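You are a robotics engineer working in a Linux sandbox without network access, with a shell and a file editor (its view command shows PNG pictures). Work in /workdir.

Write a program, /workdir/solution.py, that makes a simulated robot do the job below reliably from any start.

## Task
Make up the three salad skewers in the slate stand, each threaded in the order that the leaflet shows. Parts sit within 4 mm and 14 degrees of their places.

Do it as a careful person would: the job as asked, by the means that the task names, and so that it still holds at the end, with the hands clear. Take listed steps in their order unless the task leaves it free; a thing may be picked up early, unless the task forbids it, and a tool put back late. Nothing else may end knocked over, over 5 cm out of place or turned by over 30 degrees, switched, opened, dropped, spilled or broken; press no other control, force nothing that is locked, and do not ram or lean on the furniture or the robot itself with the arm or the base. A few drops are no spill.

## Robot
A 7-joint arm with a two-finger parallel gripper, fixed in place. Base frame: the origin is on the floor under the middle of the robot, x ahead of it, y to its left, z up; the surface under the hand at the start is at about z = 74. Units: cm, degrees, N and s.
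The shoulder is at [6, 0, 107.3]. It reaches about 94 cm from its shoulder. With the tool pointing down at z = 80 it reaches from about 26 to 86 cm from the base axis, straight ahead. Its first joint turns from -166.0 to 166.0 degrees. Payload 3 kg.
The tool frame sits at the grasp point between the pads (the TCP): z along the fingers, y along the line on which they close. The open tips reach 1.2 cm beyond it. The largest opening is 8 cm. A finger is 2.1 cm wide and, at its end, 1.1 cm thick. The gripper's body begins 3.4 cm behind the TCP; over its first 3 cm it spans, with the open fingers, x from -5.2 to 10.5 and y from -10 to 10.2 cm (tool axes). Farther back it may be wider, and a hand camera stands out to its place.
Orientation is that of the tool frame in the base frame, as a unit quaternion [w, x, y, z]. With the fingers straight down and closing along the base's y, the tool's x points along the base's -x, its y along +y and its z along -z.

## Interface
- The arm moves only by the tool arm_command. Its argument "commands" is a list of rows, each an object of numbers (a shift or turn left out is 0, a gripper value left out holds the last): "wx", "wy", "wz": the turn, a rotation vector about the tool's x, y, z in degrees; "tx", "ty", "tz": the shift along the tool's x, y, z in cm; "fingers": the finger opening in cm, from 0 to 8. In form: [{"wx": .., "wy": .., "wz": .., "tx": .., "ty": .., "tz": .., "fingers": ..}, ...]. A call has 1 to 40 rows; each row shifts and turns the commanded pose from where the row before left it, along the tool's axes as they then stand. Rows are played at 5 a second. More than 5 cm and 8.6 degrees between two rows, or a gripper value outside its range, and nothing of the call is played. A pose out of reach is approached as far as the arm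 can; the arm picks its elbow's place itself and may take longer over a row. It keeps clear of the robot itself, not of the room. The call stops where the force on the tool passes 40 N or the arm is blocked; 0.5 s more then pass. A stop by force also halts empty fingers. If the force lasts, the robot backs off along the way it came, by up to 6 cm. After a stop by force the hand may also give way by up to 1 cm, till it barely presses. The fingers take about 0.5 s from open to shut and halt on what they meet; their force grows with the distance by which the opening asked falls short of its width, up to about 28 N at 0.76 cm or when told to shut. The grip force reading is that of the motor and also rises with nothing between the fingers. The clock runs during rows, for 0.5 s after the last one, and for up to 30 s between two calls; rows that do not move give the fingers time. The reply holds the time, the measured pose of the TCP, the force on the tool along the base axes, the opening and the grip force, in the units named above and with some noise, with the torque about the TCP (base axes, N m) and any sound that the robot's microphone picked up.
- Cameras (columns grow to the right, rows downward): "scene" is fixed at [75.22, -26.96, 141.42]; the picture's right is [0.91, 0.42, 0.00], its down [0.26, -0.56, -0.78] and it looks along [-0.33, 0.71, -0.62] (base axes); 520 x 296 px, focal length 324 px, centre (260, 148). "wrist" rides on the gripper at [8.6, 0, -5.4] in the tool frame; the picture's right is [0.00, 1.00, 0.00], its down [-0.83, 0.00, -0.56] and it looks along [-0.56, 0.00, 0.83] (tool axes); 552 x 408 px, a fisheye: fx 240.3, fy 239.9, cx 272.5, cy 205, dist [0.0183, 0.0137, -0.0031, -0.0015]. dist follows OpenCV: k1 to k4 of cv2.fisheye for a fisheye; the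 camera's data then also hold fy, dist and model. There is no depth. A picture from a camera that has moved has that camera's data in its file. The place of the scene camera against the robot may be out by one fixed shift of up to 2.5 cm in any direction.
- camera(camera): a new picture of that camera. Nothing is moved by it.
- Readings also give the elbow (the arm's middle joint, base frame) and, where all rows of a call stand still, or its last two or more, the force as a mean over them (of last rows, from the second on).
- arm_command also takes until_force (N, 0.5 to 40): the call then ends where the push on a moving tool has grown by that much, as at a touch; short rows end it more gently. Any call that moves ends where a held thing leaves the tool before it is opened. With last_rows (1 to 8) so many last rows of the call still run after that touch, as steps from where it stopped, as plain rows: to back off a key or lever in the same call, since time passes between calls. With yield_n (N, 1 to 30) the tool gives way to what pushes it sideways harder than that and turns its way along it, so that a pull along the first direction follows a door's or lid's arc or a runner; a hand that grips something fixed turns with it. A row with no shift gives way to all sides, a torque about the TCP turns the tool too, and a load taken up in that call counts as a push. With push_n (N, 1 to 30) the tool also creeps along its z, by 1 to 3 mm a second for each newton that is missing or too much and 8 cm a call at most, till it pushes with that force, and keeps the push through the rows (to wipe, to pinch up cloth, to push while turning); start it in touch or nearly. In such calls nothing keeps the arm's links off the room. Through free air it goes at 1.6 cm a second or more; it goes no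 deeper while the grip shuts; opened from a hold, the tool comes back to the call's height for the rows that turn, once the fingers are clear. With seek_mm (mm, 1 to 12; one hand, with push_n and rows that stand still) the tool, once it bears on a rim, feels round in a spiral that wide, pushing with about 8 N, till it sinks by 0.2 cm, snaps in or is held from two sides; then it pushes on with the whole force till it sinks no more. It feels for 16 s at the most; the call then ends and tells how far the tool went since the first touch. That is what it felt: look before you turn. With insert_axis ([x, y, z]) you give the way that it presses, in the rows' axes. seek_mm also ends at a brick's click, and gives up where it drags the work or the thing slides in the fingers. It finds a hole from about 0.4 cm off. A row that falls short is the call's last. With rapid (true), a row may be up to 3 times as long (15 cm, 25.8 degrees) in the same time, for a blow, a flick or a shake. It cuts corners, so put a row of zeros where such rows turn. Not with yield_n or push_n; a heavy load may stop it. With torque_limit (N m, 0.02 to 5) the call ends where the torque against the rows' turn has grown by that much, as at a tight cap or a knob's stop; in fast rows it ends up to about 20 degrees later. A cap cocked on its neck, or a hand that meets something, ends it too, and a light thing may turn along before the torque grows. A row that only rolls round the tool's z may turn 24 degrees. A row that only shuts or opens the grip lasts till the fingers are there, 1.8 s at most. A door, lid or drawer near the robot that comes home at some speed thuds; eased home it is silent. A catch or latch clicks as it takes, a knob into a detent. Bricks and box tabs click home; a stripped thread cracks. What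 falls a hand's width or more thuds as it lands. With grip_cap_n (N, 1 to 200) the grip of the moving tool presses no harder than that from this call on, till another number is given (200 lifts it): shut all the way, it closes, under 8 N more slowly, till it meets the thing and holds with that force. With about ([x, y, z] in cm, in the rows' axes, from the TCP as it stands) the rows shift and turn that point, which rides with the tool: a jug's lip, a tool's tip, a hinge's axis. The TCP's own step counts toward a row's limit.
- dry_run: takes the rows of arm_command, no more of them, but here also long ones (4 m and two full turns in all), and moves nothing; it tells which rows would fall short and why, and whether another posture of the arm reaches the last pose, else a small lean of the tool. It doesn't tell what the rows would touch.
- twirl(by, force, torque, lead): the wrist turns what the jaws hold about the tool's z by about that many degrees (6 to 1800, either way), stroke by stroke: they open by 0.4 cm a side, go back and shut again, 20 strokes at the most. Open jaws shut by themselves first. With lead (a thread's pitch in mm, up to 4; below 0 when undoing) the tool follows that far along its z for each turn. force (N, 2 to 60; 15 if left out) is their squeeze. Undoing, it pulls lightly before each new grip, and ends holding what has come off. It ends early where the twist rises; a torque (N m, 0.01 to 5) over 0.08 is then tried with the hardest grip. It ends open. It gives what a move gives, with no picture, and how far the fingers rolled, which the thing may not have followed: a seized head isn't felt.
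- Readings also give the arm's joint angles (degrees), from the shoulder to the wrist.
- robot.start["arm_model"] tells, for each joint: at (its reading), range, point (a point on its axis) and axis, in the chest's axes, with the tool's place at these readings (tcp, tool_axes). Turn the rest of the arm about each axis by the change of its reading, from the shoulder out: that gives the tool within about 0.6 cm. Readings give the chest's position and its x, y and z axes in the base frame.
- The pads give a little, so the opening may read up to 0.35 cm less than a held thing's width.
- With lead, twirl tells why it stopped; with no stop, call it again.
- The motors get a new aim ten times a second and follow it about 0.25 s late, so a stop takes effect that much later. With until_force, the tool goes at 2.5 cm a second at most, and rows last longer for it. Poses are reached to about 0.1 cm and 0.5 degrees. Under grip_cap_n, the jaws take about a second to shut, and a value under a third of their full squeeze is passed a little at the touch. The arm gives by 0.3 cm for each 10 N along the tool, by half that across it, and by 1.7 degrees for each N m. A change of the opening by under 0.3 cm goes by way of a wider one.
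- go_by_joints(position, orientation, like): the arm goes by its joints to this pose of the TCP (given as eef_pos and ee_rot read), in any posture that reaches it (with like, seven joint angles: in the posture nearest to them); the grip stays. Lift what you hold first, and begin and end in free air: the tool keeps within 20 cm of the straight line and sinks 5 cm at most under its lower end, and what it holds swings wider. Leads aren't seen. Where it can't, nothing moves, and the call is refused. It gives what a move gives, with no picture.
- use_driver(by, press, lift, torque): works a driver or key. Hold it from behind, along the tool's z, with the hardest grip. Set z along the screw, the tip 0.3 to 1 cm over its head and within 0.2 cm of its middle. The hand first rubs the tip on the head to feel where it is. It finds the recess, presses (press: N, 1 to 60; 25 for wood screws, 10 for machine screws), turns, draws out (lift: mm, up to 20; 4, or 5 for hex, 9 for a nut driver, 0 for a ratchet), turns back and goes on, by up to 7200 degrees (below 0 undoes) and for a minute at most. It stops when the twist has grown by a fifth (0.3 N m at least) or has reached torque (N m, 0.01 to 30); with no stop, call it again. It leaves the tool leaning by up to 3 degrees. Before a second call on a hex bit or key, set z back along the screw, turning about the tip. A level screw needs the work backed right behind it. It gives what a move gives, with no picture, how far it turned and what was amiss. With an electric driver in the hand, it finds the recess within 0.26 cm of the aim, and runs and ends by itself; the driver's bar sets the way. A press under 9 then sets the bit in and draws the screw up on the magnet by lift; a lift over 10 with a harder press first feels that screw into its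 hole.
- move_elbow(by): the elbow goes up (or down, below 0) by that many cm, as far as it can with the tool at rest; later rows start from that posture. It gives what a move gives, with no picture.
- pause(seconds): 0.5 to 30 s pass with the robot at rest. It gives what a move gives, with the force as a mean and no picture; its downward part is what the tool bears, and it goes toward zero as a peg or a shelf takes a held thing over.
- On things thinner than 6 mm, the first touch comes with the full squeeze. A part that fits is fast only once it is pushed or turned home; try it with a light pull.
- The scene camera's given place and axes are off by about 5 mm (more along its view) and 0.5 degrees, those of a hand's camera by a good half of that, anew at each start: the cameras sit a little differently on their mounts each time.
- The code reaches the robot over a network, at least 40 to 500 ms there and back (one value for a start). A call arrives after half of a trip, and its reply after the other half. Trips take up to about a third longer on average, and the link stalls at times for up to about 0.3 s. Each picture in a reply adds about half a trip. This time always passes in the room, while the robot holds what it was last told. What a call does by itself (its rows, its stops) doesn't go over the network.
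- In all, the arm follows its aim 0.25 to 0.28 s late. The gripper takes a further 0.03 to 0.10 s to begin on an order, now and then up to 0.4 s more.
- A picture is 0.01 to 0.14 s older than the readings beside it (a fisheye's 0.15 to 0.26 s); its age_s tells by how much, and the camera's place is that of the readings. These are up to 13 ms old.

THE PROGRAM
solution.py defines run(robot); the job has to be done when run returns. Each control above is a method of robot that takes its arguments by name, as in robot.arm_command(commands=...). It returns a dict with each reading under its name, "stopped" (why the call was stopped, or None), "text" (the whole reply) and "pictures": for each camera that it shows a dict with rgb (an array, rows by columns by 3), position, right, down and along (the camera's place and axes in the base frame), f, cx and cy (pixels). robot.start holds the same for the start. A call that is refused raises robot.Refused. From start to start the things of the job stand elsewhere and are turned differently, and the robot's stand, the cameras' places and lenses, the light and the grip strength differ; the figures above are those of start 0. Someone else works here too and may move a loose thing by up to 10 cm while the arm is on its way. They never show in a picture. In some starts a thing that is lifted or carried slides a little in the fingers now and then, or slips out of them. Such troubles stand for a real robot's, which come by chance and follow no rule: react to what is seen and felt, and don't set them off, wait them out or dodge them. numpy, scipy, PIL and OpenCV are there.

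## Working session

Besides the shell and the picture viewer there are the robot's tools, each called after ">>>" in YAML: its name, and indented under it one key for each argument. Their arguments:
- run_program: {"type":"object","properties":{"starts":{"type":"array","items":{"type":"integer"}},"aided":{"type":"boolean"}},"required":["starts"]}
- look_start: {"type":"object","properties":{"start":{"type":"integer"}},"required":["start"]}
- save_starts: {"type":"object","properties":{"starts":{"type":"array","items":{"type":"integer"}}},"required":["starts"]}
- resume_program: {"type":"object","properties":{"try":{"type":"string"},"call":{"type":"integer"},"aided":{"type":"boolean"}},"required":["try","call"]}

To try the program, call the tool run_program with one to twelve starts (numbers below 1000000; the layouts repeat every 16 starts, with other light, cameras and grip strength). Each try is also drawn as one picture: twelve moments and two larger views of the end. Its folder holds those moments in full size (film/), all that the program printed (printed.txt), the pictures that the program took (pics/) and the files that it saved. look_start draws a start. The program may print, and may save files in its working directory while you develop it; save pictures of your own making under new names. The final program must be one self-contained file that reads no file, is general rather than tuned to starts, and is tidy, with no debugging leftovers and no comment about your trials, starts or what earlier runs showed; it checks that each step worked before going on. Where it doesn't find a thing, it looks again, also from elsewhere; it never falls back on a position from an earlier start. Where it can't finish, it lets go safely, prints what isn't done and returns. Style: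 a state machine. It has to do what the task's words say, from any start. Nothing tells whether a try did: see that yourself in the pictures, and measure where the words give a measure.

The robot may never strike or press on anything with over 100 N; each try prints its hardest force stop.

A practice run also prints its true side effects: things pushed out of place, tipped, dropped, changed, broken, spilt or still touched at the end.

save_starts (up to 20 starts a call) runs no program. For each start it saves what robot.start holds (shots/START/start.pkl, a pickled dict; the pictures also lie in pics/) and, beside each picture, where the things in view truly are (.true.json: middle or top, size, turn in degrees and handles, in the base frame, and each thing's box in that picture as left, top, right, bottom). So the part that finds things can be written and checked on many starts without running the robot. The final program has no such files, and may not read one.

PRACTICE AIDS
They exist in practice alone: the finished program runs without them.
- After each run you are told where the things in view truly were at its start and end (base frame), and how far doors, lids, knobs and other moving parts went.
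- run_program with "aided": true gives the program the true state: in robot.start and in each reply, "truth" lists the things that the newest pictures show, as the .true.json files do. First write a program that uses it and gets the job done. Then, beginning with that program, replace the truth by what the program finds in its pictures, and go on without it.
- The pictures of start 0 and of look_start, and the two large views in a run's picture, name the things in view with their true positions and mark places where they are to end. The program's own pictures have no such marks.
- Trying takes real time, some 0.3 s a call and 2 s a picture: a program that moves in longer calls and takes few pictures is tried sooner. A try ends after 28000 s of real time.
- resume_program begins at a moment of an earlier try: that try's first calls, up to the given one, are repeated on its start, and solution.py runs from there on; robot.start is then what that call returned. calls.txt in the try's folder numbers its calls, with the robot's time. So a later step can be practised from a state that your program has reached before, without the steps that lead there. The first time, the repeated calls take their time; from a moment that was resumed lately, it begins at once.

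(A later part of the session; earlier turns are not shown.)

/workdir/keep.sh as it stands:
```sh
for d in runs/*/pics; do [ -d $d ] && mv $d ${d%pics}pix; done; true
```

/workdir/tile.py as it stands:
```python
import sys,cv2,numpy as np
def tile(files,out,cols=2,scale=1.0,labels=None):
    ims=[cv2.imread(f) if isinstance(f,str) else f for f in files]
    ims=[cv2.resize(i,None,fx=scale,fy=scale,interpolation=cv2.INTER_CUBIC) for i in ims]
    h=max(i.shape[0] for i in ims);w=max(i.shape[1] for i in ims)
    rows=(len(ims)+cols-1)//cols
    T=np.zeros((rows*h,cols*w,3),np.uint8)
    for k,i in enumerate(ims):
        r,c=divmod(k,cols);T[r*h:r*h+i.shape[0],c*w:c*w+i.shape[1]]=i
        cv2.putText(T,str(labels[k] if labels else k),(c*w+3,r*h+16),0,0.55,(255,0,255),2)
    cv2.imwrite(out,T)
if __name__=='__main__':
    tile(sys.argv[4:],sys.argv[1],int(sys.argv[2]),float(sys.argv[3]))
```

>>> run_program:
  starts: [405,411,412,413,414,415,416,417]
  aided: true

```text
start 405: the program ran to its end; ended at 2911 s after 1783 calls; force stops 0; side effects: none; picture: runs/039_start405/film.png
truly, at the start (base frame, cm): steel skewer middle [1.5, 71.5, 82.5], turned 31.0 degrees; steel skewer middle [5.3, 73.8, 82.5], turned 31.0 degrees; steel skewer middle [9.2, 76.0, 82.5], turned 31.0 degrees; cucumber chunk middle [70.6, 34.5, 74.7], turned 124.0 degrees; cheese cube middle [52.2, 20.2, 76.2], turned 103.0 degrees; cherry tomato middle [68.1, 40.4, 75.1], turned -107.0 degrees; carrot chunk middle [57.3, 27.7, 75.8], turned -88.0 degrees; black olive middle [35.5, 37.9, 76.2], turned -29.0 degrees; carrot chunk middle [45.1, 30.3, 75.8], turned 141.0 degrees; cherry tomato middle [46.1, 54.9, 76.3], turned 13.0 degrees; cucumber chunk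 middle [64.6, 49.5, 74.7], turned 40.0 degrees; black olive middle [42.8, 16.8, 74.9], turned 132.0 degrees; cheese cube middle [39.0, 20.6, 75.0], turned 53.0 degrees; cheese cube middle [54.4, 47.3, 76.2], turned -129.0 degrees; black olive middle [34.2, 48.1, 75.0], turned 179.0 degrees; carrot chunk middle [63.1, 57.0, 74.6], turned 165.0 degrees
truly, at the end (base frame, cm): steel skewer middle [15.6, 61.7, 84.9], turned 132.0 degrees; steel skewer middle [5.3, 73.8, 82.5], turned 30.0 degrees; steel skewer middle [9.2, 76.0, 82.5], turned 30.0 degrees; cucumber chunk middle [70.6, 34.5, 74.7], turned 124.0 degrees; cheese cube middle [52.2, 20.2, 76.2], turned 103.0 degrees; cherry tomato middle [68.1, 40.4, 75.1], turned -107.0 degrees; carrot chunk middle [57.3, 27.7, 75.8], turned -88.0 degrees; black olive middle [35.5, 37.9, 76.2], turned -29.0 degrees; carrot chunk middle [45.1, 30.3, 75.8], turned 141.0 degrees; cherry tomato middle [46.1, 54.9, 76.3], turned 13.0 degrees; cucumber chunk middle [64.6, 49.5, 74.7], turned 40.0 degrees; black olive middle [42.8, 16.8, 74.9], turned 132.0 degrees; cheese cube middle [39.0, 20.6, 75.0], turned 53.0 degrees; cheese cube middle [54.4, 47.3, 76.2], turned -129.0 degrees; black olive middle [45.8, 38.5, 76.2], turned 174.0 degrees; carrot chunk middle [63.1, 57.0, 74.6], turned 165.0 degrees
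[337] plant_skewer: the handle doesn't find its slot 1
[443] plant_skewer: the handle doesn't find its slot 2
[1783] Not done: the left socket lacks the skewer, cucumber, cheese, tomato, carrot, olive. 15
[1783] Not done: the middle socket lacks the skewer, carrot, tomato, cucumber, olive, cheese. 16
[1783] Not done: the right socket lacks the skewer, cheese, olive, carrot, cucumber, tomato. 17

start 411: the program ran to its end; ended at 1154 s after 757 calls; force stops 0; side effects: none; picture: runs/039_start411/film.png
truly, at the start (base frame, cm): steel skewer middle [11.9, 69.3, 82.5], turned 79.0 degrees; steel skewer middle [12.7, 73.7, 82.5], turned 79.0 degrees; steel skewer middle [13.6, 78.1, 82.5], turned 79.0 degrees; cucumber chunk middle [43.9, 58.3, 74.7], turned -47.0 degrees; cheese cube middle [53.7, 52.3, 76.2], turned -137.0 degrees; cherry tomato middle [68.1, 20.3, 75.2], turned -85.0 degrees; carrot chunk middle [67.7, 30.1, 75.8], turned 178.0 degrees; black olive middle [55.0, 32.1, 76.2], turned 140.0 degrees; carrot chunk middle [59.5, 16.0, 74.6], turned 33.0 degrees; cherry tomato middle [50.4, 59.6, 75.1], turned 156.0 degrees; cucumber chunk middle [62.8, 43.0, 75.9], turned -136.0 degrees; black olive middle [78.3, 44.0, 75.0], turned -132.0 degrees; cheese cube middle [51.1, 48.4, 76.2], turned 50.0 degrees; cheese cube middle [60.3, 27.1, 76.2], turned -2.0 degrees; black olive middle [75.0, 33.7, 75.0], turned -115.0 degrees; carrot chunk middle [60.2, 54.4, 75.8], turned -40.0 degrees
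truly, at the end (base frame, cm): steel skewer middle [26.2, 65.8, 82.5], turned 135.0 degrees; cucumber chunk middle [31.8, 60.1, 83.3], turned 49.0 degrees; cheese cube middle [31.8, 60.2, 87.1], turned 135.0 degrees; cherry tomato middle [31.8, 60.0, 81.4], turned -67.0 degrees; carrot chunk middle [31.8, 60.1, 79.6], turned 78.0 degrees; carrot chunk middle [26.2, 65.8, 85.3], turned -58.0 degrees; cherry tomato middle [37.5, 54.5, 86.9], turned 125.0 degrees; cucumber chunk middle [37.4, 54.5, 85.1], turned -46.0 degrees; black olive middle [26.1, 65.8, 87.0], turned -112.0 degrees; cheese cube middle [37.5, 54.4, 80.0], turned 41.0 degrees; cheese cube middle [26.2, 65.7, 81.4], turned -135.0 degrees; black olive middle [31.8, 60.1, 85.0], turned -24.0 degrees; cucumber chunk middle [26.1, 65.8, 79.7], turned -120.0 degrees; cherry tomato middle [26.2, 65.8, 83.5], turned -122.0 degrees; slate stand middle [31.8, 60.1, 75.7], turned -45.0 degrees; skewer leaflet middle [47.2, 86.7, 87.3], turned -55.0 degrees
[156] plant_skewer: the held thing touches too early 1
[310] thread: a move was stopped: injected slip 2
[757] The three skewers are made up. 5

start 412: the program ran to its end; ended at 1322 s after 842 calls; force stops 0; side effects: none; picture: runs/039_start412/film.png
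truly, at the start (base frame, cm): steel skewer middle [18.6, 69.8, 82.5], turned 53.0 degrees; steel skewer middle [21.3, 73.4, 82.5], turned 53.0 degrees; steel skewer middle [24.0, 77.0, 82.5], turned 53.0 degrees; cucumber chunk middle [50.2, 44.1, 75.9], turned 37.0 degrees; cheese cube middle [68.1, 40.7, 75.0], turned 72.0 degrees; cherry tomato middle [32.0, 27.2, 75.1], turned 124.0 degrees; carrot chunk middle [43.8, 60.0, 74.6], turned -34.0 degrees; black olive middle [45.2, 15.5, 75.0], turned -67.0 degrees; carrot chunk middle [63.9, 19.4, 75.8], turned 151.0 degrees; cherry tomato middle [56.4, 19.9, 76.3], turned 9.0 degrees; cucumber chunk middle [72.8, 26.6, 75.9], turned -75.0 degrees; black olive middle [45.6, 53.4, 75.0], turned 75.0 degrees; cheese cube middle [27.3, 41.2, 75.0], turned -105.0 degrees; cheese cube middle [64.7, 38.4, 76.2], turned 150.0 degrees; black olive middle [73.0, 34.6, 75.0], turned 158.0 degrees; carrot chunk middle [44.9, 38.7, 75.8], turned 51.0 degrees
truly, at the end (base frame, cm): steel skewer middle [28.3, 49.5, 82.5], turned -45.0 degrees; cucumber chunk middle [22.7, 55.1, 79.7], turned -64.0 degrees; cheese cube middle [28.3, 49.5, 85.8], turned -45.0 degrees; cherry tomato middle [22.6, 55.1, 83.5], turned 90.0 degrees; carrot chunk middle [22.6, 55.1, 85.3], turned -69.0 degrees; black olive middle [34.0, 43.9, 82.0], turned -65.0 degrees; carrot chunk middle [33.9, 43.8, 83.7], turned 71.0 degrees; cherry tomato middle [28.2, 49.4, 80.1], turned -80.0 degrees; cucumber chunk middle [34.0, 43.8, 85.1], turned -164.0 degrees; black olive middle [28.2, 49.5, 83.7], turned 6.0 degrees; cheese cube middle [34.0, 43.8, 80.0], turned -134.0 degrees; cheese cube middle [22.6, 55.1, 81.4], turned 137.0 degrees; black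 olive middle [22.6, 55.2, 87.0], turned 158.0 degrees; carrot chunk middle [29.3, 50.8, 78.0], turned -14.0 degrees; cucumber chunk middle [28.3, 49.4, 82.0], turned -103.0 degrees; cherry tomato middle [34.0, 43.8, 86.9], turned 130.0 degrees
[61] take_piece: the fingers met something beside the cheese 1
[228] thread: a move was stopped: injected slip 2
[842] Not done: the middle skewer could not be confirmed complete and upright. 14
[842] Not done: the right skewer could not be confirmed complete and upright. 15

start 413: the program ran to its end; ended at 1530 s after 1058 calls; force stops 0; side effects: none; picture: runs/039_start413/film.png
truly, at the start (base frame, cm): steel skewer middle [16.5, 70.0, 82.5], turned 58.0 degrees; steel skewer middle [18.9, 73.8, 82.5], turned 58.0 degrees; steel skewer middle [21.3, 77.6, 82.5], turned 58.0 degrees; cucumber chunk middle [30.3, 36.2, 74.7], turned -151.0 degrees; cheese cube middle [43.2, 44.1, 76.2], turned -135.0 degrees; cherry tomato middle [53.9, 29.7, 76.3], turned 132.0 degrees; carrot chunk middle [26.0, 65.7, 74.6], turned 71.0 degrees; black olive middle [42.9, 55.8, 75.0], turned -59.0 degrees; carrot chunk middle [67.4, 47.9, 74.6], turned 104.0 degrees; cherry tomato middle [53.5, 21.8, 76.3], turned -160.0 degrees; cucumber chunk middle [73.2, 37.3, 74.7], turned -26.0 degrees; black olive middle [51.6, 9.2, 75.0], turned 10.0 degrees; cheese cube middle [63.5, 32.8, 76.2], turned 151.0 degrees; cheese cube middle [70.0, 43.3, 75.0], turned 111.0 degrees; black olive middle [48.0, 24.3, 76.2], turned 35.0 degrees; carrot chunk middle [41.7, 49.4, 74.6], turned 111.0 degrees
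truly, at the end (base frame, cm): steel skewer middle [19.1, 58.7, 82.5], turned -46.0 degrees; steel skewer middle [24.7, 53.0, 82.5], turned 135.0 degrees; steel skewer middle [30.4, 47.4, 82.5], turned 134.0 degrees; cucumber chunk middle [30.3, 36.2, 74.7], turned -151.0 degrees; cheese cube middle [43.2, 44.1, 76.2], turned -135.0 degrees; cherry tomato middle [53.9, 29.7, 76.3], turned 132.0 degrees; carrot chunk middle [26.0, 65.7, 74.6], turned 71.0 degrees; black olive middle [42.9, 55.8, 75.0], turned -59.0 degrees; carrot chunk middle [67.4, 47.9, 74.6], turned 104.0 degrees; cherry tomato middle [53.5, 21.8, 76.3], turned -160.0 degrees; cucumber chunk middle [73.2, 37.3, 74.7], turned -26.0 degrees; black olive middle [51.6, 9.2, 75.0], turned 10.0 degrees; cheese cube middle [63.5, 32.8, 76.2], turned 151.0 degrees; cheese cube middle [70.0, 43.3, 75.0], turned 111.0 degrees; black olive middle [48.0, 24.3, 76.2], turned 35.0 degrees; carrot chunk middle [26.2, 54.1, 78.0], turned -178.0 degrees
[252] plant_skewer: the handle doesn't find its slot 1
[349] thread: a move was stopped: injected slip 2
[1058] Not done: the left socket lacks cheese, tomato, carrot, olive. 13
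[1058] Not done: the middle socket lacks carrot, tomato, cucumber, olive, cheese. 14
[1058] Not done: the right socket lacks cheese, olive, carrot, cucumber, tomato. 15

start 414: the program ran to its end; ended at 2250 s after 1474 calls; force stops 0; side effects: none; picture: runs/039_start414/film.png
truly, at the start (base frame, cm): steel skewer middle [48.3, 56.7, 82.5], turned 13.0 degrees; steel skewer middle [52.7, 57.7, 82.5], turned 13.0 degrees; steel skewer middle [57.1, 58.7, 82.5], turned 13.0 degrees; cucumber chunk middle [64.7, 12.9, 75.9], turned 95.0 degrees; cheese cube middle [62.0, -6.6, 76.2], turned 19.0 degrees; cherry tomato middle [41.8, 3.8, 75.1], turned -37.0 degrees; carrot chunk middle [70.8, 26.3, 74.6], turned 25.0 degrees; black olive middle [57.0, -12.8, 76.2], turned 2.0 degrees; carrot chunk middle [48.8, 9.8, 75.8], turned -2.0 degrees; cherry tomato middle [68.7, -18.0, 75.3], turned -130.0 degrees; cucumber chunk middle [79.3, -5.2, 74.7], turned 13.0 degrees; black olive middle [78.6, 5.3, 75.0], turned -25.0 degrees; cheese cube middle [69.9, 19.3, 75.0], turned 8.0 degrees; cheese cube middle [67.3, -3.0, 76.2], turned -89.0 degrees; black olive middle [44.3, 18.2, 75.0], turned -3.0 degrees; carrot chunk middle [49.2, 18.7, 75.2], turned 6.0 degrees
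truly, at the end (base frame, cm): steel skewer middle [55.0, 43.0, 82.5], turned -90.0 degrees; steel skewer middle [54.9, 35.0, 82.5], turned -90.0 degrees; steel skewer middle [55.0, 27.0, 82.5], turned 90.0 degrees; cucumber chunk middle [55.0, 43.0, 79.7], turned 6.0 degrees; cheese cube middle [54.9, 27.1, 80.0], turned -90.0 degrees; cherry tomato middle [54.9, 35.0, 81.4], turned -71.0 degrees; carrot chunk middle [54.9, 27.0, 83.7], turned -67.0 degrees; black olive middle [54.9, 35.0, 85.0], turned -87.0 degrees; carrot chunk middle [54.9, 35.0, 79.6], turned -47.0 degrees; cherry tomato middle [54.9, 43.0, 83.5], turned -157.0 degrees; cucumber chunk middle [55.0, 27.0, 85.1], turned -82.0 degrees; black olive middle [55.0, 27.0, 82.0], turned -106.0 degrees; cheese cube middle [69.9, 19.3, 75.0], turned 8.0 degrees; cheese cube middle [55.0, 43.0, 81.4], turned -180.0 degrees; black olive middle [57.1, 27.7, 78.4], turned 48.0 degrees; carrot chunk middle [55.0, 43.0, 85.3], turned 158.0 degrees
[328] thread: a move was stopped: injected slip 1
[337] check_piece: the olive isn't on its skewer 2
[1474] Not done: the left socket lacks olive. 14
[1474] Not done: the middle socket lacks cheese. 15
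[1474] Not done: the right socket lacks tomato. 16

start 415: the program ran to its end; ended at 1083 s after 692 calls; force stops 0; side effects: none; picture: runs/039_start415/film.png
truly, at the start (base frame, cm): steel skewer middle [0.0, 69.8, 82.5], turned 15.0 degrees; steel skewer middle [4.3, 71.0, 82.5], turned 15.0 degrees; steel skewer middle [8.7, 72.1, 82.5], turned 15.0 degrees; cucumber chunk middle [32.0, 44.6, 74.7], turned -169.0 degrees; cheese cube middle [44.1, 31.7, 76.2], turned 157.0 degrees; cherry tomato middle [58.8, 40.9, 75.1], turned 44.0 degrees; carrot chunk middle [20.6, 71.0, 74.6], turned 7.0 degrees; black olive middle [4.0, 42.9, 75.0], turned 99.0 degrees; carrot chunk middle [18.1, 35.1, 74.6], turned -76.0 degrees; cherry tomato middle [55.2, 13.5, 75.2], turned -148.0 degrees; cucumber chunk middle [51.3, 27.3, 75.9], turned -137.0 degrees; black olive middle [10.0, 40.7, 75.0], turned 2.0 degrees; cheese cube middle [62.6, 32.0, 75.0], turned 23.0 degrees; cheese cube middle [19.7, 25.7, 75.0], turned 36.0 degrees; black olive middle [33.9, 34.5, 76.2], turned -39.0 degrees; carrot chunk middle [34.8, 9.5, 74.6], turned -139.0 degrees
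truly, at the end (base frame, cm): steel skewer middle [8.5, 55.1, 82.5], turned 135.0 degrees; cucumber chunk middle [8.5, 55.1, 79.7], turned 96.0 degrees; cheese cube middle [8.5, 55.1, 81.4], turned -136.0 degrees; cherry tomato middle [19.7, 43.9, 86.9], turned -46.0 degrees; carrot chunk middle [8.4, 55.2, 85.3], turned -123.0 degrees; cucumber chunk middle [19.8, 43.9, 85.1], turned -48.0 degrees; black olive middle [14.1, 49.4, 85.0], turned -3.0 degrees; cheese cube middle [14.0, 49.5, 87.1], turned -135.0 degrees; cheese cube middle [19.7, 43.8, 80.0], turned 135.0 degrees; black olive middle [8.5, 55.2, 87.0], turned 23.0 degrees; carrot chunk middle [14.2, 49.5, 79.6], turned -140.0 degrees; cucumber chunk middle [14.1, 49.5, 83.3], turned 131.0 degrees; cherry tomato middle [8.5, 55.1, 83.5], turned -22.0 degrees; slate stand middle [14.1, 49.5, 75.7], turned -45.0 degrees; white garnish board middle [40.7, 29.3, 74.6], turned -45.0 degrees; white skewer holder middle [4.4, 70.9, 75.7], turned 15.0 degrees
[333] thread: a move was stopped: injected slip 1
[692] The three skewers are made up. 2

start 416: the program ran to its end; ended at 1349 s after 880 calls; force stops 0; side effects: none; picture: runs/039_start416/film.png
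truly, at the start (base frame, cm): steel skewer middle [12.4, 61.1, 82.5], turned 69.0 degrees; steel skewer middle [14.0, 65.3, 82.5], turned 69.0 degrees; steel skewer middle [15.6, 69.5, 82.5], turned 69.0 degrees; cucumber chunk middle [55.6, 50.1, 75.9], turned -80.0 degrees; cheese cube middle [79.0, 36.8, 75.0], turned 164.0 degrees; cherry tomato middle [54.7, 39.3, 76.3], turned -171.0 degrees; carrot chunk middle [50.8, 14.7, 74.6], turned -68.0 degrees; black olive middle [49.4, 41.1, 76.2], turned -125.0 degrees; carrot chunk middle [63.3, 12.8, 74.6], turned -3.0 degrees; cherry tomato middle [45.6, 34.4, 76.3], turned -79.0 degrees; cucumber chunk middle [72.0, 48.1, 74.7], turned 110.0 degrees; black olive middle [42.9, 24.3, 75.0], turned 156.0 degrees; cheese cube middle [41.9, 54.2, 75.0], turned 12.0 degrees; cheese cube middle [55.9, 18.4, 76.2], turned -35.0 degrees; black olive middle [55.9, 27.8, 76.2], turned 175.0 degrees; carrot chunk middle [39.3, 28.4, 75.2], turned -42.0 degrees
truly, at the end (base frame, cm): steel skewer middle [31.8, 53.1, 82.5], turned 135.0 degrees; cucumber chunk middle [26.1, 58.6, 79.7], turned 26.0 degrees; cheese cube middle [26.2, 58.7, 81.4], turned 45.0 degrees; cherry tomato middle [26.0, 58.7, 83.5], turned -80.0 degrees; carrot chunk middle [32.8, 54.2, 78.0], turned -25.0 degrees; black olive middle [26.1, 58.6, 87.0], turned 159.0 degrees; carrot chunk middle [37.5, 47.3, 83.7], turned 87.0 degrees; cherry tomato middle [37.4, 47.3, 86.9], turned 12.0 degrees; cucumber chunk middle [37.4, 47.4, 85.1], turned -51.0 degrees; black olive middle [31.7, 53.1, 83.7], turned -5.0 degrees; cheese cube middle [31.9, 53.1, 85.8], turned 45.0 degrees; cheese cube middle [37.5, 47.4, 80.0], turned 46.0 degrees; black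 olive middle [37.5, 47.3, 82.0], turned -105.0 degrees; carrot chunk middle [26.1, 58.6, 85.3], turned 112.0 degrees; cucumber chunk middle [31.8, 53.1, 82.0], turned -10.0 degrees; cherry tomato middle [31.8, 53.1, 80.1], turned -147.0 degrees
[173] plant_skewer: the held thing touches too early 1
[246] thread: a move was stopped: injected slip 2
[880] Not done: the middle skewer could not be confirmed complete and upright. 14
[880] Not done: the right skewer could not be confirmed complete and upright. 15

start 417: the program ran to its end; ended at 1409 s after 707 calls; force stops 0; side effects: none; picture: runs/039_start417/film.png
truly, at the start (base frame, cm): steel skewer middle [1.0, 75.4, 82.5], turned 64.0 degrees; steel skewer middle [2.9, 79.5, 82.5], turned 64.0 degrees; steel skewer middle [4.9, 83.5, 82.5], turned 64.0 degrees; cucumber chunk middle [33.2, 63.7, 74.7], turned 146.0 degrees; cheese cube middle [28.7, 38.7, 75.0], turned 171.0 degrees; cherry tomato middle [50.3, 40.0, 76.3], turned 110.0 degrees; carrot chunk middle [33.5, 75.4, 74.6], turned -33.0 degrees; black olive middle [41.1, 27.6, 75.0], turned -70.0 degrees; carrot chunk middle [43.5, 40.9, 75.8], turned 8.0 degrees; cherry tomato middle [40.0, 56.3, 76.3], turned -42.0 degrees; cucumber chunk middle [35.6, 42.0, 75.9], turned 125.0 degrees; black olive middle [61.1, 38.6, 76.2], turned 155.0 degrees; cheese cube middle [64.0, 51.3, 75.0], turned 92.0 degrees; cheese cube middle [57.5, 48.7, 76.2], turned -30.0 degrees; black olive middle [49.0, 58.1, 76.2], turned 115.0 degrees; carrot chunk middle [61.9, 46.7, 75.8], turned 177.0 degrees
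truly, at the end (base frame, cm): steel skewer middle [15.6, 69.3, 82.5], turned 136.0 degrees; cucumber chunk middle [21.2, 63.6, 83.3], turned 61.0 degrees; cheese cube middle [26.8, 58.1, 80.0], turned 135.0 degrees; cherry tomato middle [21.2, 63.7, 81.4], turned 22.0 degrees; black olive middle [21.3, 63.7, 85.0], turned -69.0 degrees; carrot chunk middle [21.3, 63.7, 79.6], turned -81.0 degrees; cherry tomato middle [15.6, 69.2, 83.5], turned -133.0 degrees; cucumber chunk middle [15.6, 69.3, 79.7], turned 29.0 degrees; black olive middle [15.7, 69.3, 87.0], turned -158.0 degrees; cheese cube middle [21.3, 63.6, 87.1], turned 135.0 degrees; cheese cube middle [15.6, 69.3, 81.4], turned -135.0 degrees; carrot chunk middle [15.5, 69.3, 85.3], turned 122.0 degrees; cucumber chunk middle [26.9, 58.1, 85.1], turned 11.0 degrees; cherry tomato middle [27.0, 58.1, 86.9], turned -3.0 degrees; slate stand middle [21.2, 63.6, 75.7], turned -45.0 degrees; white garnish board middle [47.7, 43.5, 74.6], turned -45.0 degrees
[321] thread: a move was stopped: injected slip 1
[331] check_piece: the olive isn't on its skewer 2
[707] The three skewers are made up. 3
```

```bash
cd /workdir && sh keep.sh; for s in 405 412 413 414 416; do echo "== $s"; grep -E '!!|search|gone|INJECT|check|slide' runs/039_start$s/dbg.txt | cut -c1-330 | head -42; done
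```

```text
== 405
[149 p48] search {'cucumber': 1, 'cheese': 1, 'carrot': 2} [('tom', array([68.07, 40.16, 75.  ]), 0.04), ('tom', array([46.28, 54.75, 76.2 ]), 0.07), ('tom', array([42.55, 60.22, 75.  ]), 0.09), ('car', array([62.89, 56.93, 75.  ]), 0.1), ('oli', array([35.56, 37.57, 76.2 ]), 0.11), ('che', array([52.23, 19.95, 75.  ]), 0.14), (
[337 p57] !! plant_skewer: the handle doesn't find its slot
[344 p57] slide 0.06
[443 p58] !! plant_skewer: the handle doesn't find its slot
[450 p58] slide 0.05
[565 p58] !! return_skewer: the handle doesn't find its slot
[572 p58] slide 0.03
[581 p59] !! plant_skewer: the held thing touches too early
[587 p59] slide 0.77
[710 p59] !! return_skewer: the handle doesn't find its slot
[717 p59] slide 0.02
[826 p60] !! plant_skewer: the handle doesn't find its slot
[833 p60] slide 0.06
[945 p60] !! return_skewer: the handle doesn't find its slot
[952 p60] slide 0.04
[997 p61] !! plant_skewer: the held thing touches too early
[1003 p61] slide 1.09
[1128 p61] !! return_skewer: the handle doesn't find its slot
[1134 p61] slide 0.04
[1274 p62] !! plant_skewer: the handle doesn't find its slot
[1279 p62] slide -0.06
[1398 p62] !! return_skewer: the handle doesn't find its slot
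[1404 p62] slide 0.19
[1508 p63] !! plant_skewer: the handle doesn't find its slot
[1514 p63] slide -0.05
[1642 p63] !! return_skewer: the handle doesn't find its slot
[1648 p63] slide 0.05
[1779 p64] !! plant_skewer: the handle doesn't find its slot
[1783 p64] !! Not done: the left socket lacks the skewer, cucumber, cheese, tomato, carrot, olive.
[1783 p64] !! Not done: the middle socket lacks the skewer, carrot, tomato, cucumber, olive, cheese.
[1783 p64] !! Not done: the right socket lacks the skewer, cheese, olive, carrot, cucumber, tomato.
== 412
[61 p19] !! take_piece: the fingers met something beside the cheese
[85 p21] slide -0.00
[208 p40] check 1.00
[228 p45] INJECT carrot [29.   50.13 93.72]
[228 p45] !! thread: a move was stopped: injected slip
[232 p46] check 0.53
[259 p52] check 1.00
[290 p58] check 1.00
[316 p64] check 0.75
[344 p70] check 0.98
[372 p76] check 1.00
[400 p82] check 0.89
[432 p88] check 1.00
[461 p94] check 1.00
[485 p100] check 0.72
[511 p106] check 0.99
[542 p112] check 1.00
[593 p121] check 0.75
[620 p127] check 0.99
[634 p131] !! inspect: the top piece isn't at its height
[642 p133] !! inspect: the top piece isn't at its height
[677 p144] !! inspect: the top piece isn't at its height
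[684 p146] !! inspect: the top piece isn't at its height
[718 p157] !! inspect: the top piece isn't at its height
[725 p159] !! inspect: the top piece isn't at its height
[759 p170] !! inspect: the top piece isn't at its height
[766 p172] !! inspect: the top piece isn't at its height
[800 p183] !! inspect: the top piece isn't at its height
[807 p185] !! inspect: the top piece isn't at its height
[841 p196] !! inspect: the top piece isn't at its height
[842 p196] !! Not done: the middle skewer could not be confirmed complete and upright.
[842 p196] !! Not done: the right skewer could not be confirmed complete and upright.
== 413
[252 p30] !! plant_skewer: the handle doesn't find its slot
[258 p30] slide 0.02
[328 p44] check 1.00
[349 p48] INJECT carrot [25.97 54.42 94.41]
[349 p48] !! thread: a move was stopped: injected slip
[352 p49] check 0.43
[358 p51] !! check_piece: the carrot isn't on its skewer
[486 p92] search {'carrot': 1} [('car', array([26.  , 65.63, 75.  ]), 0.01), ('car', array([26.17, 54.13, 78.36]), 0.05), ('tom', array([53.73, 29.72, 76.2 ]), 0.06), ('tom', array([53.37, 21.95, 76.2 ]), 0.06), ('tom', array([52.86, 45.46, 76.2 ]), 0.07), ('car', array([67.35, 47.92, 75.  ]), 0.08), ('cuc', array([30.22, 36.28,
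[492 p94] !! take_piece: no free way for the arm
[499 p96] !! take_piece: no free way for the arm
[628 p137] search {'carrot': 1} [('car', array([26.  , 65.63, 75.  ]), 0.02), ('car', array([67.35, 47.92, 75.  ]), 0.05), ('tom', array([52.68, 45.63, 76.2 ]), 0.06), ('cuc', array([30.22, 36.28, 75.  ]), 0.06), ('tom', array([53.37, 21.95, 76.2 ]), 0.07), ('oli', array([47.9 , 24.25, 76.2 ]), 0.08), ('tom', array([53.91, 29.9 
[634 p139] !! take_piece: no free way for the arm
[641 p141] !! take_piece: no free way for the arm
[767 p182] search {'carrot': 1} [('car', array([26.  , 65.63, 75.  ]), 0.02), ('car', array([67.35, 47.92, 75.  ]), 0.05), ('car', array([26.17, 54.13, 78.36]), 0.06), ('oli', array([42.79, 55.89, 75.  ]), 0.07), ('cuc', array([30.22, 36.28, 75.  ]), 0.08), ('tom', array([53.91, 29.9 , 76.2 ]), 0.08), ('tom', array([53.55, 21.77
[774 p184] !! take_piece: no free way for the arm
[781 p186] !! take_piece: no free way for the arm
[909 p227] search {'carrot': 1} [('car', array([26.  , 65.63, 75.  ]), 0.02), ('tom', array([53.55, 21.77, 76.2 ]), 0.05), ('car', array([26.17, 54.13, 78.36]), 0.06), ('tom', array([52.86, 45.46, 76.2 ]), 0.07), ('car', array([67.35, 47.92, 75.  ]), 0.07), ('tom', array([53.73, 29.72, 76.2 ]), 0.08), ('cuc', array([73.18, 37.49
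[915 p229] !! take_piece: no free way for the arm
[923 p231] !! take_piece: no free way for the arm
[1050 p272] search {'carrot': 1, 'olive': 1} [('car', array([26.  , 65.63, 75.  ]), 0.02), ('tom', array([52.86, 45.46, 76.2 ]), 0.05), ('car', array([67.35, 47.92, 75.  ]), 0.05), ('car', array([26.17, 54.13, 78.36]), 0.05), ('cuc', array([30.4, 36.1, 75. ]), 0.05), ('tom', array([53.55, 21.77, 76.2 ]), 0.06), ('tom', array([53
[1057 p274] !! take_piece: no free way for the arm
[1058 p274] !! Not done: the left socket lacks cheese, tomato, carrot, olive.
[1058 p274] !! Not done: the middle socket lacks carrot, tomato, cucumber, olive, cheese.
[1058 p274] !! Not done: the right socket lacks cheese, olive, carrot, cucumber, tomato.
== 414
[200 p37] check 1.00
[229 p43] check 1.00
[256 p49] check 1.00
[283 p55] check 1.00
[308 p61] check 1.00
[328 p65] INJECT olive [56.73 27.39 94.39]
[328 p65] !! thread: a move was stopped: injected slip
[331 p66] check 0.06
[337 p68] !! check_piece: the olive isn't on its skewer
[397 p83] check 1.00
[457 p94] check 1.00
[484 p100] check 1.00
[516 p106] check 1.00
[597 p122] check 1.00
[625 p128] check 1.00
[650 p134] check 1.00
[656 p136] gone olive [ 39.08 -16.7   75.  ] []
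[662 p138] gone olive [ 45.82 -13.43  75.  ] []
[763 p170] search {'olive': 1} [('tom', array([73.29,  0.89, 76.2 ]), 0.07), ('oli', array([57.22, 27.85, 78.37]), 0.08), ('che', array([69.99, 19.38, 75.  ]), 0.14)]
[769 p172] !! take_piece: no free way for the arm
[776 p174] !! take_piece: no free way for the arm
[906 p215] search {'olive': 1} [('tom', array([73.29,  1.14, 76.2 ]), 0.05), ('che', array([69.74, 19.38, 75.  ]), 0.19), ('che', array([54.22, 28.09, 78.37]), 0.43)]
[906 p215] !! choose: no olive is in sight
[908 p215] !! choose: no olive is in sight
[1038 p256] search {'olive': 1} [('tom', array([73.29,  1.14, 76.2 ]), 0.07), ('oli', array([56.97, 27.6 , 78.37]), 0.13), ('che', array([69.74, 19.38, 75.  ]), 0.15), ('che', array([55.95, 36.1 , 78.37]), 0.36), ('che', array([55.47, 28.84, 78.37]), 0.49)]
[1044 p258] !! take_piece: no free way for the arm
[1051 p260] !! take_piece: no free way for the arm
[1178 p301] search {'olive': 1} [('tom', array([73.29,  1.14, 76.2 ]), 0.07), ('che', array([69.74, 19.38, 75.  ]), 0.16), ('oli', array([57.72, 28.1 , 78.37]), 0.51)]
[1184 p303] gone olive [57.72 28.1  78.37] []
[1184 p303] !! choose: no olive is in sight
[1185 p303] !! choose: no olive is in sight
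[1312 p344] search {'olive': 1} [('tom', array([73.29,  0.89, 76.2 ]), 0.06), ('oli', array([57.22, 27.85, 78.37]), 0.19), ('che', array([69.74, 19.38, 75.  ]), 0.2), ('che', array([54.72, 28.09, 78.37]), 0.53)]
[1324 p348] !! take_piece: no free way for the arm
[1332 p350] !! take_piece: no free way for the arm
[1460 p391] search {'olive': 1} [('tom', array([73.29,  0.89, 76.2 ]), 0.05), ('oli', array([56.97, 27.6 , 78.37]), 0.13), ('che', array([52.68, 43.09, 78.37]), 0.17), ('che', array([69.74, 19.38, 75.  ]), 0.19), ('oli', array([39.03,  4.8 , 75.  ]), 0.45), ('oli', array([39.03,  2.8 , 75.  ]), 0.5), ('che', array([56.2 , 35.6 ,
[1473 p395] !! take_piece: no free way for the arm
[1474 p395] !! Not done: the left socket lacks olive.
[1474 p395] !! Not done: the middle socket lacks cheese.
[1474 p395] !! Not done: the right socket lacks tomato.
== 416
[173 p33] !! plant_skewer: the held thing touches too early
[179 p33] slide 1.35
[222 p42] check 1.00
[246 p47] INJECT carrot [31.9  53.15 93.05]
[246 p47] !! thread: a move was stopped: injected slip
[250 p48] check 0.53
[275 p54] check 1.00
[324 p65] check 1.00
[349 p71] check 0.81
[375 p77] check 0.99
[399 p83] check 0.99
[424 p89] check 0.88
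[453 p95] check 0.99
[531 p111] check 1.00
[554 p117] check 0.62
[579 p123] check 1.00
[604 p129] check 1.00
[628 p135] check 0.75
[660 p141] check 1.00
[672 p145] !! inspect: the top piece isn't at its height
[679 p147] !! inspect: the top piece isn't at its height
[713 p158] !! inspect: the top piece isn't at its height
[720 p160] !! inspect: the top piece isn't at its height
[754 p171] !! inspect: the top piece isn't at its height
[761 p173] !! inspect: the top piece isn't at its height
[795 p184] !! inspect: the top piece isn't at its height
[802 p186] !! inspect: the top piece isn't at its height
[837 p197] !! inspect: the top piece isn't at its height
[844 p199] !! inspect: the top piece isn't at its height
[879 p210] !! inspect: the top piece isn't at its height
[880 p210] !! Not done: the middle skewer could not be confirmed complete and upright.
[880 p210] !! Not done: the right skewer could not be confirmed complete and upright.
```

```bash
cd /workdir && sed -n 1,200p runs/039_start405/dbg.txt | cut -c1-200 | head -75; cat t25.py; cat dev.py; cat t19.py
```

```text
[47 p16] survey [('tom', 0.04), ('tom', 0.06), ('tom', 0.06), ('che', 0.15), ('car', 0.18), ('oli', 0.2), ('che', 0.2), ('oli', 0.23), ('oli', 0.26), ('cuc', 0.37), ('cuc', 0.4), ('car', 0.42), ('che'
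[149 p48] search {'cucumber': 1, 'cheese': 1, 'carrot': 2} [('tom', array([68.07, 40.16, 75.  ]), 0.04), ('tom', array([46.28, 54.75, 76.2 ]), 0.07), ('tom', array([42.55, 60.22, 75.  ]), 0.09), ('car
[155 p50] piece olive [34.21 47.97 75.05] 0.00 2 2.00
[158 p50] grasp [ 34.24  47.95  75.45 -30.    -5.  ] 3.09 nan
[164 p51] put [ 45.83  38.46  76.54 -30.    -5.09]
[174 p53] piece cucumber [33.65 55.72 74.7 ] 0.00 2 2.00
[176 p53] grasp [33.71 55.76 75.5  40.   -5.  ] 4.60 nan
[183 p54] put [52.98 34.98 76.67 45.   -4.68]
[212 p57] skewer [ 0.11 -0.28 12.31] [0.   0.05 0.  ] [0.   0.05 0.  ]
[216 p57] feel 0.00 0.00 0.00 -0.12 2.35
[227 p57] feel 0.15 0.00 0.00 -0.16 2.35
[232 p57] feel -0.15 0.00 0.00 -0.09 2.35
[237 p57] feel 0.00 0.14 0.00 -0.08 2.35
[247 p57] feel 0.00 -0.14 0.00 -0.05 2.35
[255 p57] feel 0.15 0.14 0.00 -0.06 2.35
[260 p57] feel 0.15 -0.14 0.00 -0.06 2.35
[265 p57] feel -0.15 0.14 0.00 -0.13 2.35
[276 p57] feel -0.15 -0.14 0.00 -0.03 2.35
[284 p57] feel 0.30 0.00 0.00 -0.15 2.35
[291 p57] feel -0.30 0.00 0.00 -0.08 2.35
[297 p57] feel 0.00 0.00 10.00 -0.05 2.35
[305 p57] feel 0.00 0.00 -10.00 -0.07 2.35
[314 p57] feel 0.00 0.00 20.00 -0.07 2.35
[321 p57] feel 0.00 0.00 -20.00 -0.12 2.35
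[328 p57] feel 0.45 0.00 0.00 -0.08 2.35
[336 p57] feel -0.45 0.00 0.00 -0.07 2.35
[337 p57] !! plant_skewer: the handle doesn't find its slot
[344 p57] slide 0.06
[348 p58] skewer [ 0.11 -0.23 12.38] [0.   0.02 0.  ] [0.   0.02 0.  ]
[354 p58] feel 0.00 0.00 0.00 0.04 2.35
[365 p58] feel 0.15 0.00 0.00 -0.02 2.35
[370 p58] feel -0.15 0.00 0.00 0.02 2.35
[374 p58] feel 0.00 0.14 0.00 0.01 2.35
[378 p58] feel 0.00 -0.14 0.00 0.02 2.35
[383 p58] feel 0.15 0.14 0.00 0.01 2.35
[387 p58] feel 0.15 -0.14 0.00 0.00 2.35
[398 p58] feel -0.15 0.14 0.00 0.08 2.35
[405 p58] feel -0.15 -0.14 0.00 -0.02 2.35
[410 p58] feel 0.30 0.00 0.00 -0.04 2.35
[414 p58] feel -0.30 0.00 0.00 -0.12 2.35
[419 p58] feel 0.00 0.00 10.00 -0.01 2.35
[423 p58] feel 0.00 0.00 -10.00 -0.15 2.35
[429 p58] feel 0.00 0.00 20.00 -0.18 2.35
[433 p58] feel 0.00 0.00 -20.00 -0.06 2.35
[438 p58] feel 0.45 0.00 0.00 -0.05 2.35
[442 p58] feel -0.45 0.00 0.00 -0.15 2.35
[443 p58] !! plant_skewer: the handle doesn't find its slot
[450 p58] slide 0.05
[462 p58] feel 0.00 0.00 0.00 -0.03 2.40
[466 p58] feel 0.15 0.00 0.00 -0.06 2.40
[471 p58] feel -0.15 0.00 0.00 0.01 2.40
[477 p58] feel 0.00 0.14 0.00 0.07 2.40
[483 p58] feel 0.00 -0.14 0.00 -0.09 2.40
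[488 p58] feel 0.15 0.14 0.00 0.01 2.40
[492 p58] feel 0.15 -0.14 0.00 -0.06 2.40
[501 p58] feel -0.15 0.14 0.00 0.06 2.40
[506 p58] feel -0.15 -0.14 0.00 0.06 2.40
[512 p58] feel 0.30 0.00 0.00 -0.01 2.40
[522 p58] feel -0.30 0.00 0.00 0.04 2.40
[527 p58] feel 0.00 0.00 10.00 -0.03 2.40
[531 p58] feel 0.00 0.00 -10.00 -0.02 2.40
[542 p58] feel 0.00 0.00 20.00 -0.05 2.40
[548 p58] feel 0.00 0.00 -20.00 -0.04 2.40
[553 p58] feel 0.45 0.00 0.00 -0.06 2.40
[564 p58] feel -0.45 0.00 0.00 0.00 2.40
[565 p58] !! return_skewer: the handle doesn't find its slot
[572 p58] slide 0.03
[576 p59] skewer [ 0.12 -0.21 12.46] [-0.   -0.01 -0.  ] [-0.   -0.01 -0.  ]
[580 p59] feel 0.00 0.00 0.00 -0.74 2.35
[581 p59] !! plant_skewer: the held thing touches too early
[587 p59] slide 0.77
[600 p59] feel 0.00 0.00 0.00 0.04 2.40
[605 p59] feel 0.15 0.00 0.00 0.02 2.40
[613 p59] feel -0.15 0.00 0.00 -0.02 2.40
[617 p59] feel 0.00 0.14 0.00 0.07 2.40
from dev import *
R=Run(sys.argv[1]); name=sys.argv[2]
for i in range(int(sys.argv[3]),int(sys.argv[4])):
    n,k,rep=R.L[i]
    if n=='dry_run': continue
    a=R.arm(i); T=[t for t in rep.get('truth') or [] if name in t['name']]
    s=''
    if T:
        t=min(T,key=lambda t:norm(np.array(t['centre'])-a.position)); c=np.array(t['centre']); s=f"true {c} in hand {(c-a.position)@a.axes} tilt {t['tilt']} turn {t.get('turn')}"
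    print(i,n[:3],a.pose,'gap',a.gap,'F',np.array(R.reading(i)['wrist_force']),'g',R.reading(i)['grip_force'],(rep.get('stopped') or '')[:20],s)
import sys,glob,json,pickle,os
_src=''.join(open(f).read() for f in sorted(glob.glob('/workdir/src/*.py')))
open('/tmp/sol_mod.py','w').write(_src); sys.path.insert(0,'/tmp')
import sol_mod as S
from sol_mod import *
from tile import tile
np.set_printoptions(precision=2,suppress=True,linewidth=170)
def loadview(path,mount=None):
    p=json.load(open(path.replace('.png','.json')));p['rgb']=cv2.imread(path)[...,::-1].copy();return View(p,mount)
def bgr(I): return np.clip(I[...,::-1],0,255).astype(np.uint8).copy()
def dataset(s):
    d=pickle.load(open('/workdir/cache.pkl','rb'))[s]
    return [loadview(f,d['mount']) for f in d['files'][1:]],Block(d['top'],d['yaw'],STAND_SIZE),d['truth']
def closeups():
    out=[]
    for d in sorted(glob.glob('/workdir/runs/011_*')+glob.glob('/workdir/runs/012_*')):
        m=pickle.load(open(d+'/meta.pkl','rb')); L=pickle.load(open(d+'/log.pkl','rb'))
        T=[t for n,k,rep in L for t in rep.get('truth') or []]
        names=dict(zip([i for i,l in enumerate(L) if l[0] in('start','camera')],sorted(glob.glob(d+'/pi[cx]*/*_wrist.png'),key=lambda f:int(os.path.basename(f).split('_')[0]))))
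        blocks=[Block(t,y,s) for (t,y),s in zip(m['blocks'],(STAND_SIZE,BOARD_SIZE,HOLDER_SIZE))]
        if d.endswith('start5'): blocks[1].top=blocks[1].top+4.2*blocks[1].across
        for name,c,files in m['meta']:
            t=min((t for t in T if name in t['name']),key=lambda t:norm(np.array(t['centre'])-c))
            if norm(np.array(t['centre'])-c)>2: t=None
            out.append(dict(dir=d,name=name,c=c,files=[names[f] for f in files],truth=t,mount=m['mount'],blocks=blocks))
    return out
def draw_piece(w,p,edge=None,half=45,size=210):
    u,v=w.project(p.middle).astype(int); I=np.pad(w.rgb,((60,60),(60,60),(0,0)))[v-half+60:v+half+60,u-half+60:u+half+60]
    if p.name=='olive': I=255*(I/255)**.6
    k=size/(2*half); I=cv2.resize(bgr(I),(size,size),interpolation=cv2.INTER_CUBIC); f=lambda q:((q-[u-half,v-half]+.5)*k-.5)
    cv2.polylines(I,[(cv2.convexHull(f(w.project(p.surface())).astype(np.float32))*16).astype(np.int32)],True,(255,255,0),1,cv2.LINE_AA,4)
    m,n,fc=facing_end(w,p); cv2.circle(I,tuple((f(w.project(m))*16).astype(int)),30,(255,0,255),-1,cv2.LINE_AA,4)
    if edge is not None:
        for e in edge: cv2.circle(I,tuple(f(e).round().astype(int)),1,(0,0,0),-1)
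    return I
def sheet(ims,cols,path='/workdir/v/o.png'):
    ims=list(ims)
    while len(ims)%cols: ims.append(ims[0]*0)
    cv2.imwrite(path,np.vstack([np.hstack(ims[i:i+cols]) for i in range(0,len(ims),cols)]))
import re
class Run:
    def __init__(s,d):
        if not os.path.isdir(d): d=sorted(glob.glob(f'/workdir/runs/{d}'))[-1]
        s.d=d; s.L=pickle.load(open(d+'/log.pkl','rb')); m=pickle.load(open(d+'/meta.pkl','rb')); s.mount=m['mount']
        s.stand,s.board,s.holder=[b and Block(*b,z) for b,z in zip(m['blocks'],(STAND_SIZE,BOARD_SIZE,HOLDER_SIZE))]
        idx=[i for i,l in enumerate(s.L) if l[0]=='start' or l[0]=='camera' and l[1]['camera']=='wrist']
        s.files=dict(zip(idx,sorted(glob.glob(d+'/pi[cx]*/*_wrist.png'),key=lambda f:int(os.path.basename(f).split('_')[0]))))
        s.lines=[(int(re.match(r'\[(\d+)',l).group(1)),l.split('] ',1)[1].strip()) for l in open(d+'/dbg.txt') if l.startswith('[')]
    def reading(s,i):
        while 'eef_pos' not in s.L[i][2]: i-=1
        return s.L[i][2]
    def arm(s,i):
        a=Arm.__new__(Arm); a.read(s.reading(i)); return a
    def pic(s,i,back=0):
        return [k for k in s.files if k<=i][-1-back]
    def view(s,i,back=0):
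        k=s.pic(i,back); v=loadview(s.files[k],s.mount); v.gap=s.reading(k)['finger_gap']; return v
    def truth(s,i):
        while not s.L[i][2].get('truth'): i-=1
        return s.L[i][2]['truth']
    def near(s,i,name,p):
        T=[t for t in s.truth(i) if name in t['name']]
        return min(T,key=lambda t:norm(np.array(t['centre'])-p)) if T else None
def nums(t): return np.array([float(x) for x in re.findall(r'-?\d+\.\d*|nan',t)])

def snap(R,i):
    def back(x):
        if isinstance(x,tuple) and len(x)==3 and isinstance(x[0],str) and x[0]=='@': return getattr(S,x[1])(**{k:back(v) for k,v in x[2].items()})
        if isinstance(x,dict): return {k:back(v) for k,v in x.items()}
        if isinstance(x,list): return [back(v) for v in x]
        return x
    d=back(pickle.load(open(R.d+'/snap.pkl','rb'))[i]); sc=Scene(); vars(sc).update(d['scene']); d['scene']=sc; return d

class Coll(Run):
    def __init__(s,d):
        Run.__init__(s,d); s.meta=pickle.load(open(s.d+'/collect.pkl','rb')); s.n=int(s.d.split('start')[1])
        s.scene=sc=Scene(); sc.stand,sc.board,sc.holder=s.stand,s.board,s.holder; sc.leaflet=s.meta['leaflet'] and Solid(*s.meta['leaflet'])
        s.P=[]
        for n,k,rep in s.L:
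            for t in rep.get('truth') or []:
                nm=[x for x in KINDS if x in t['name']]; c=np.array(t['centre'])
                if nm and not any(norm(p.middle-c)<1 for p in s.P): s.P.append(Piece(nm[0],c,turn(t['yaw']*UP)@turn([t['tilt'],0,0])))
    def survey(s): return [s.view(i) for i in s.meta['survey']]
def colls(pat='033_*'): return [Coll(d) for d in sorted(glob.glob('/workdir/runs/'+pat))]
S.LOG=lambda *a:None
from dev import *
R=Run(sys.argv[1]); F=[]
for a in sys.argv[4:]:
    i,n=map(int,a.split(':')) if ':' in a else (int(a),1)
    F+=[R.pic(i,b) for b in range(n)][::-1]
tile([R.files[k] for k in F],'v/o.png',int(sys.argv[2]),float(sys.argv[3]),F)
```

```bash
cd /workdir && grep -h -E '!!' runs/0[1-3]*/dbg.txt | grep -v -E 'Not done|three skewers' | sed -E 's/^\[[0-9]+ p[0-9]+\] //' | cut -c1-110 | sed -E 's/[0-9.]+/N/g' | sort | uniq -c | sort -rn | head -50; ls runs | sed -E 's/_.*//' | uniq -c | tr '\n' ' '
```

```text
     70 !! take_piece: no free way for the arm
     57 !! plant_skewer: the handle doesn't find its socket
     44 !! plant_skewer: the socket isn't where it was
     34 !! choose: no cucumber is in sight
     28 !! choose: no carrot is in sight
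     22 !! inspect: the top piece isn't at its height
     20 !! thread: a move was stopped: injected slip
     14 !! stacks [['cucumber', 'cheese', 'tomato', 'carrot', 'olive'], ['carrot', 'tomato', 'cucumber', 'olive', 'che
     14 !! return_skewer: the handle doesn't find its slot
     11 !! survey: the holder, the leaflet or the board doesn't show
     10 !! stacks [[], [], []]
     10 !! set_down: the carrot won't stand upright
     10 !! plant_skewer: the handle doesn't find its slot
      8 !! take_skewer: no free way for the arm
      8 !! choose: no cheese is in sight
      7 !! take_piece: the fingers met something beside the cheese
      6 !! take_piece: a move was stopped: injected slip
      6 !! recover: a move fell short
      4 !! take_piece: the fingers met something beside the tomato
      4 !! plant_skewer: the held thing touches too early
      4 !! choose: no olive is in sight
      3 !! set_down: no free way for the arm
      2 !! thread: the rod or the held cheese doesn't show
      2 !! find_piece: can't tell how the olive lies
      2 !! check_piece: the olive isn't on its skewer
      1 !! thread: the tip doesn't find the bore of the tomato
      1 !! thread: no free way for the arm
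      1 !! take_skewer: the fingers missed the skewer
      1 !! take_piece: the cucumber has moved
      1 !! take_piece: the cheese has moved
      1 !! stacks [['cucumber', 'cheese', 'tomato'], ['carrot', 'tomato', 'cucumber'], ['cheese', 'olive', 'carrot']]
      1 !! set_down: the board isn't clear there
      1 !! set_down: a move was stopped: injected slip
      1 !! plant_skewer: a move was stopped: stopped in row N: the held thing left the tool; the commanded pose is no
      1 !! find_stand: the stand's sockets don't show plainly
      1 !! check_skewer: the skewer doesn't stand in its socket
      1 !! check_piece: the tomato isn't on its skewer
      1 !! check_piece: the carrot isn't on its skewer
      1 002       1 003       1 004       1 005       1 006       1 007       1 008       4 009      12 010       1 011       7 012       1 013      12 014      12 015       1 016       1 017      12 019       1 020       1 021       1 022       1 023      10 024      12 025      12 033      12 034      12 035       1 038       8 039 
```

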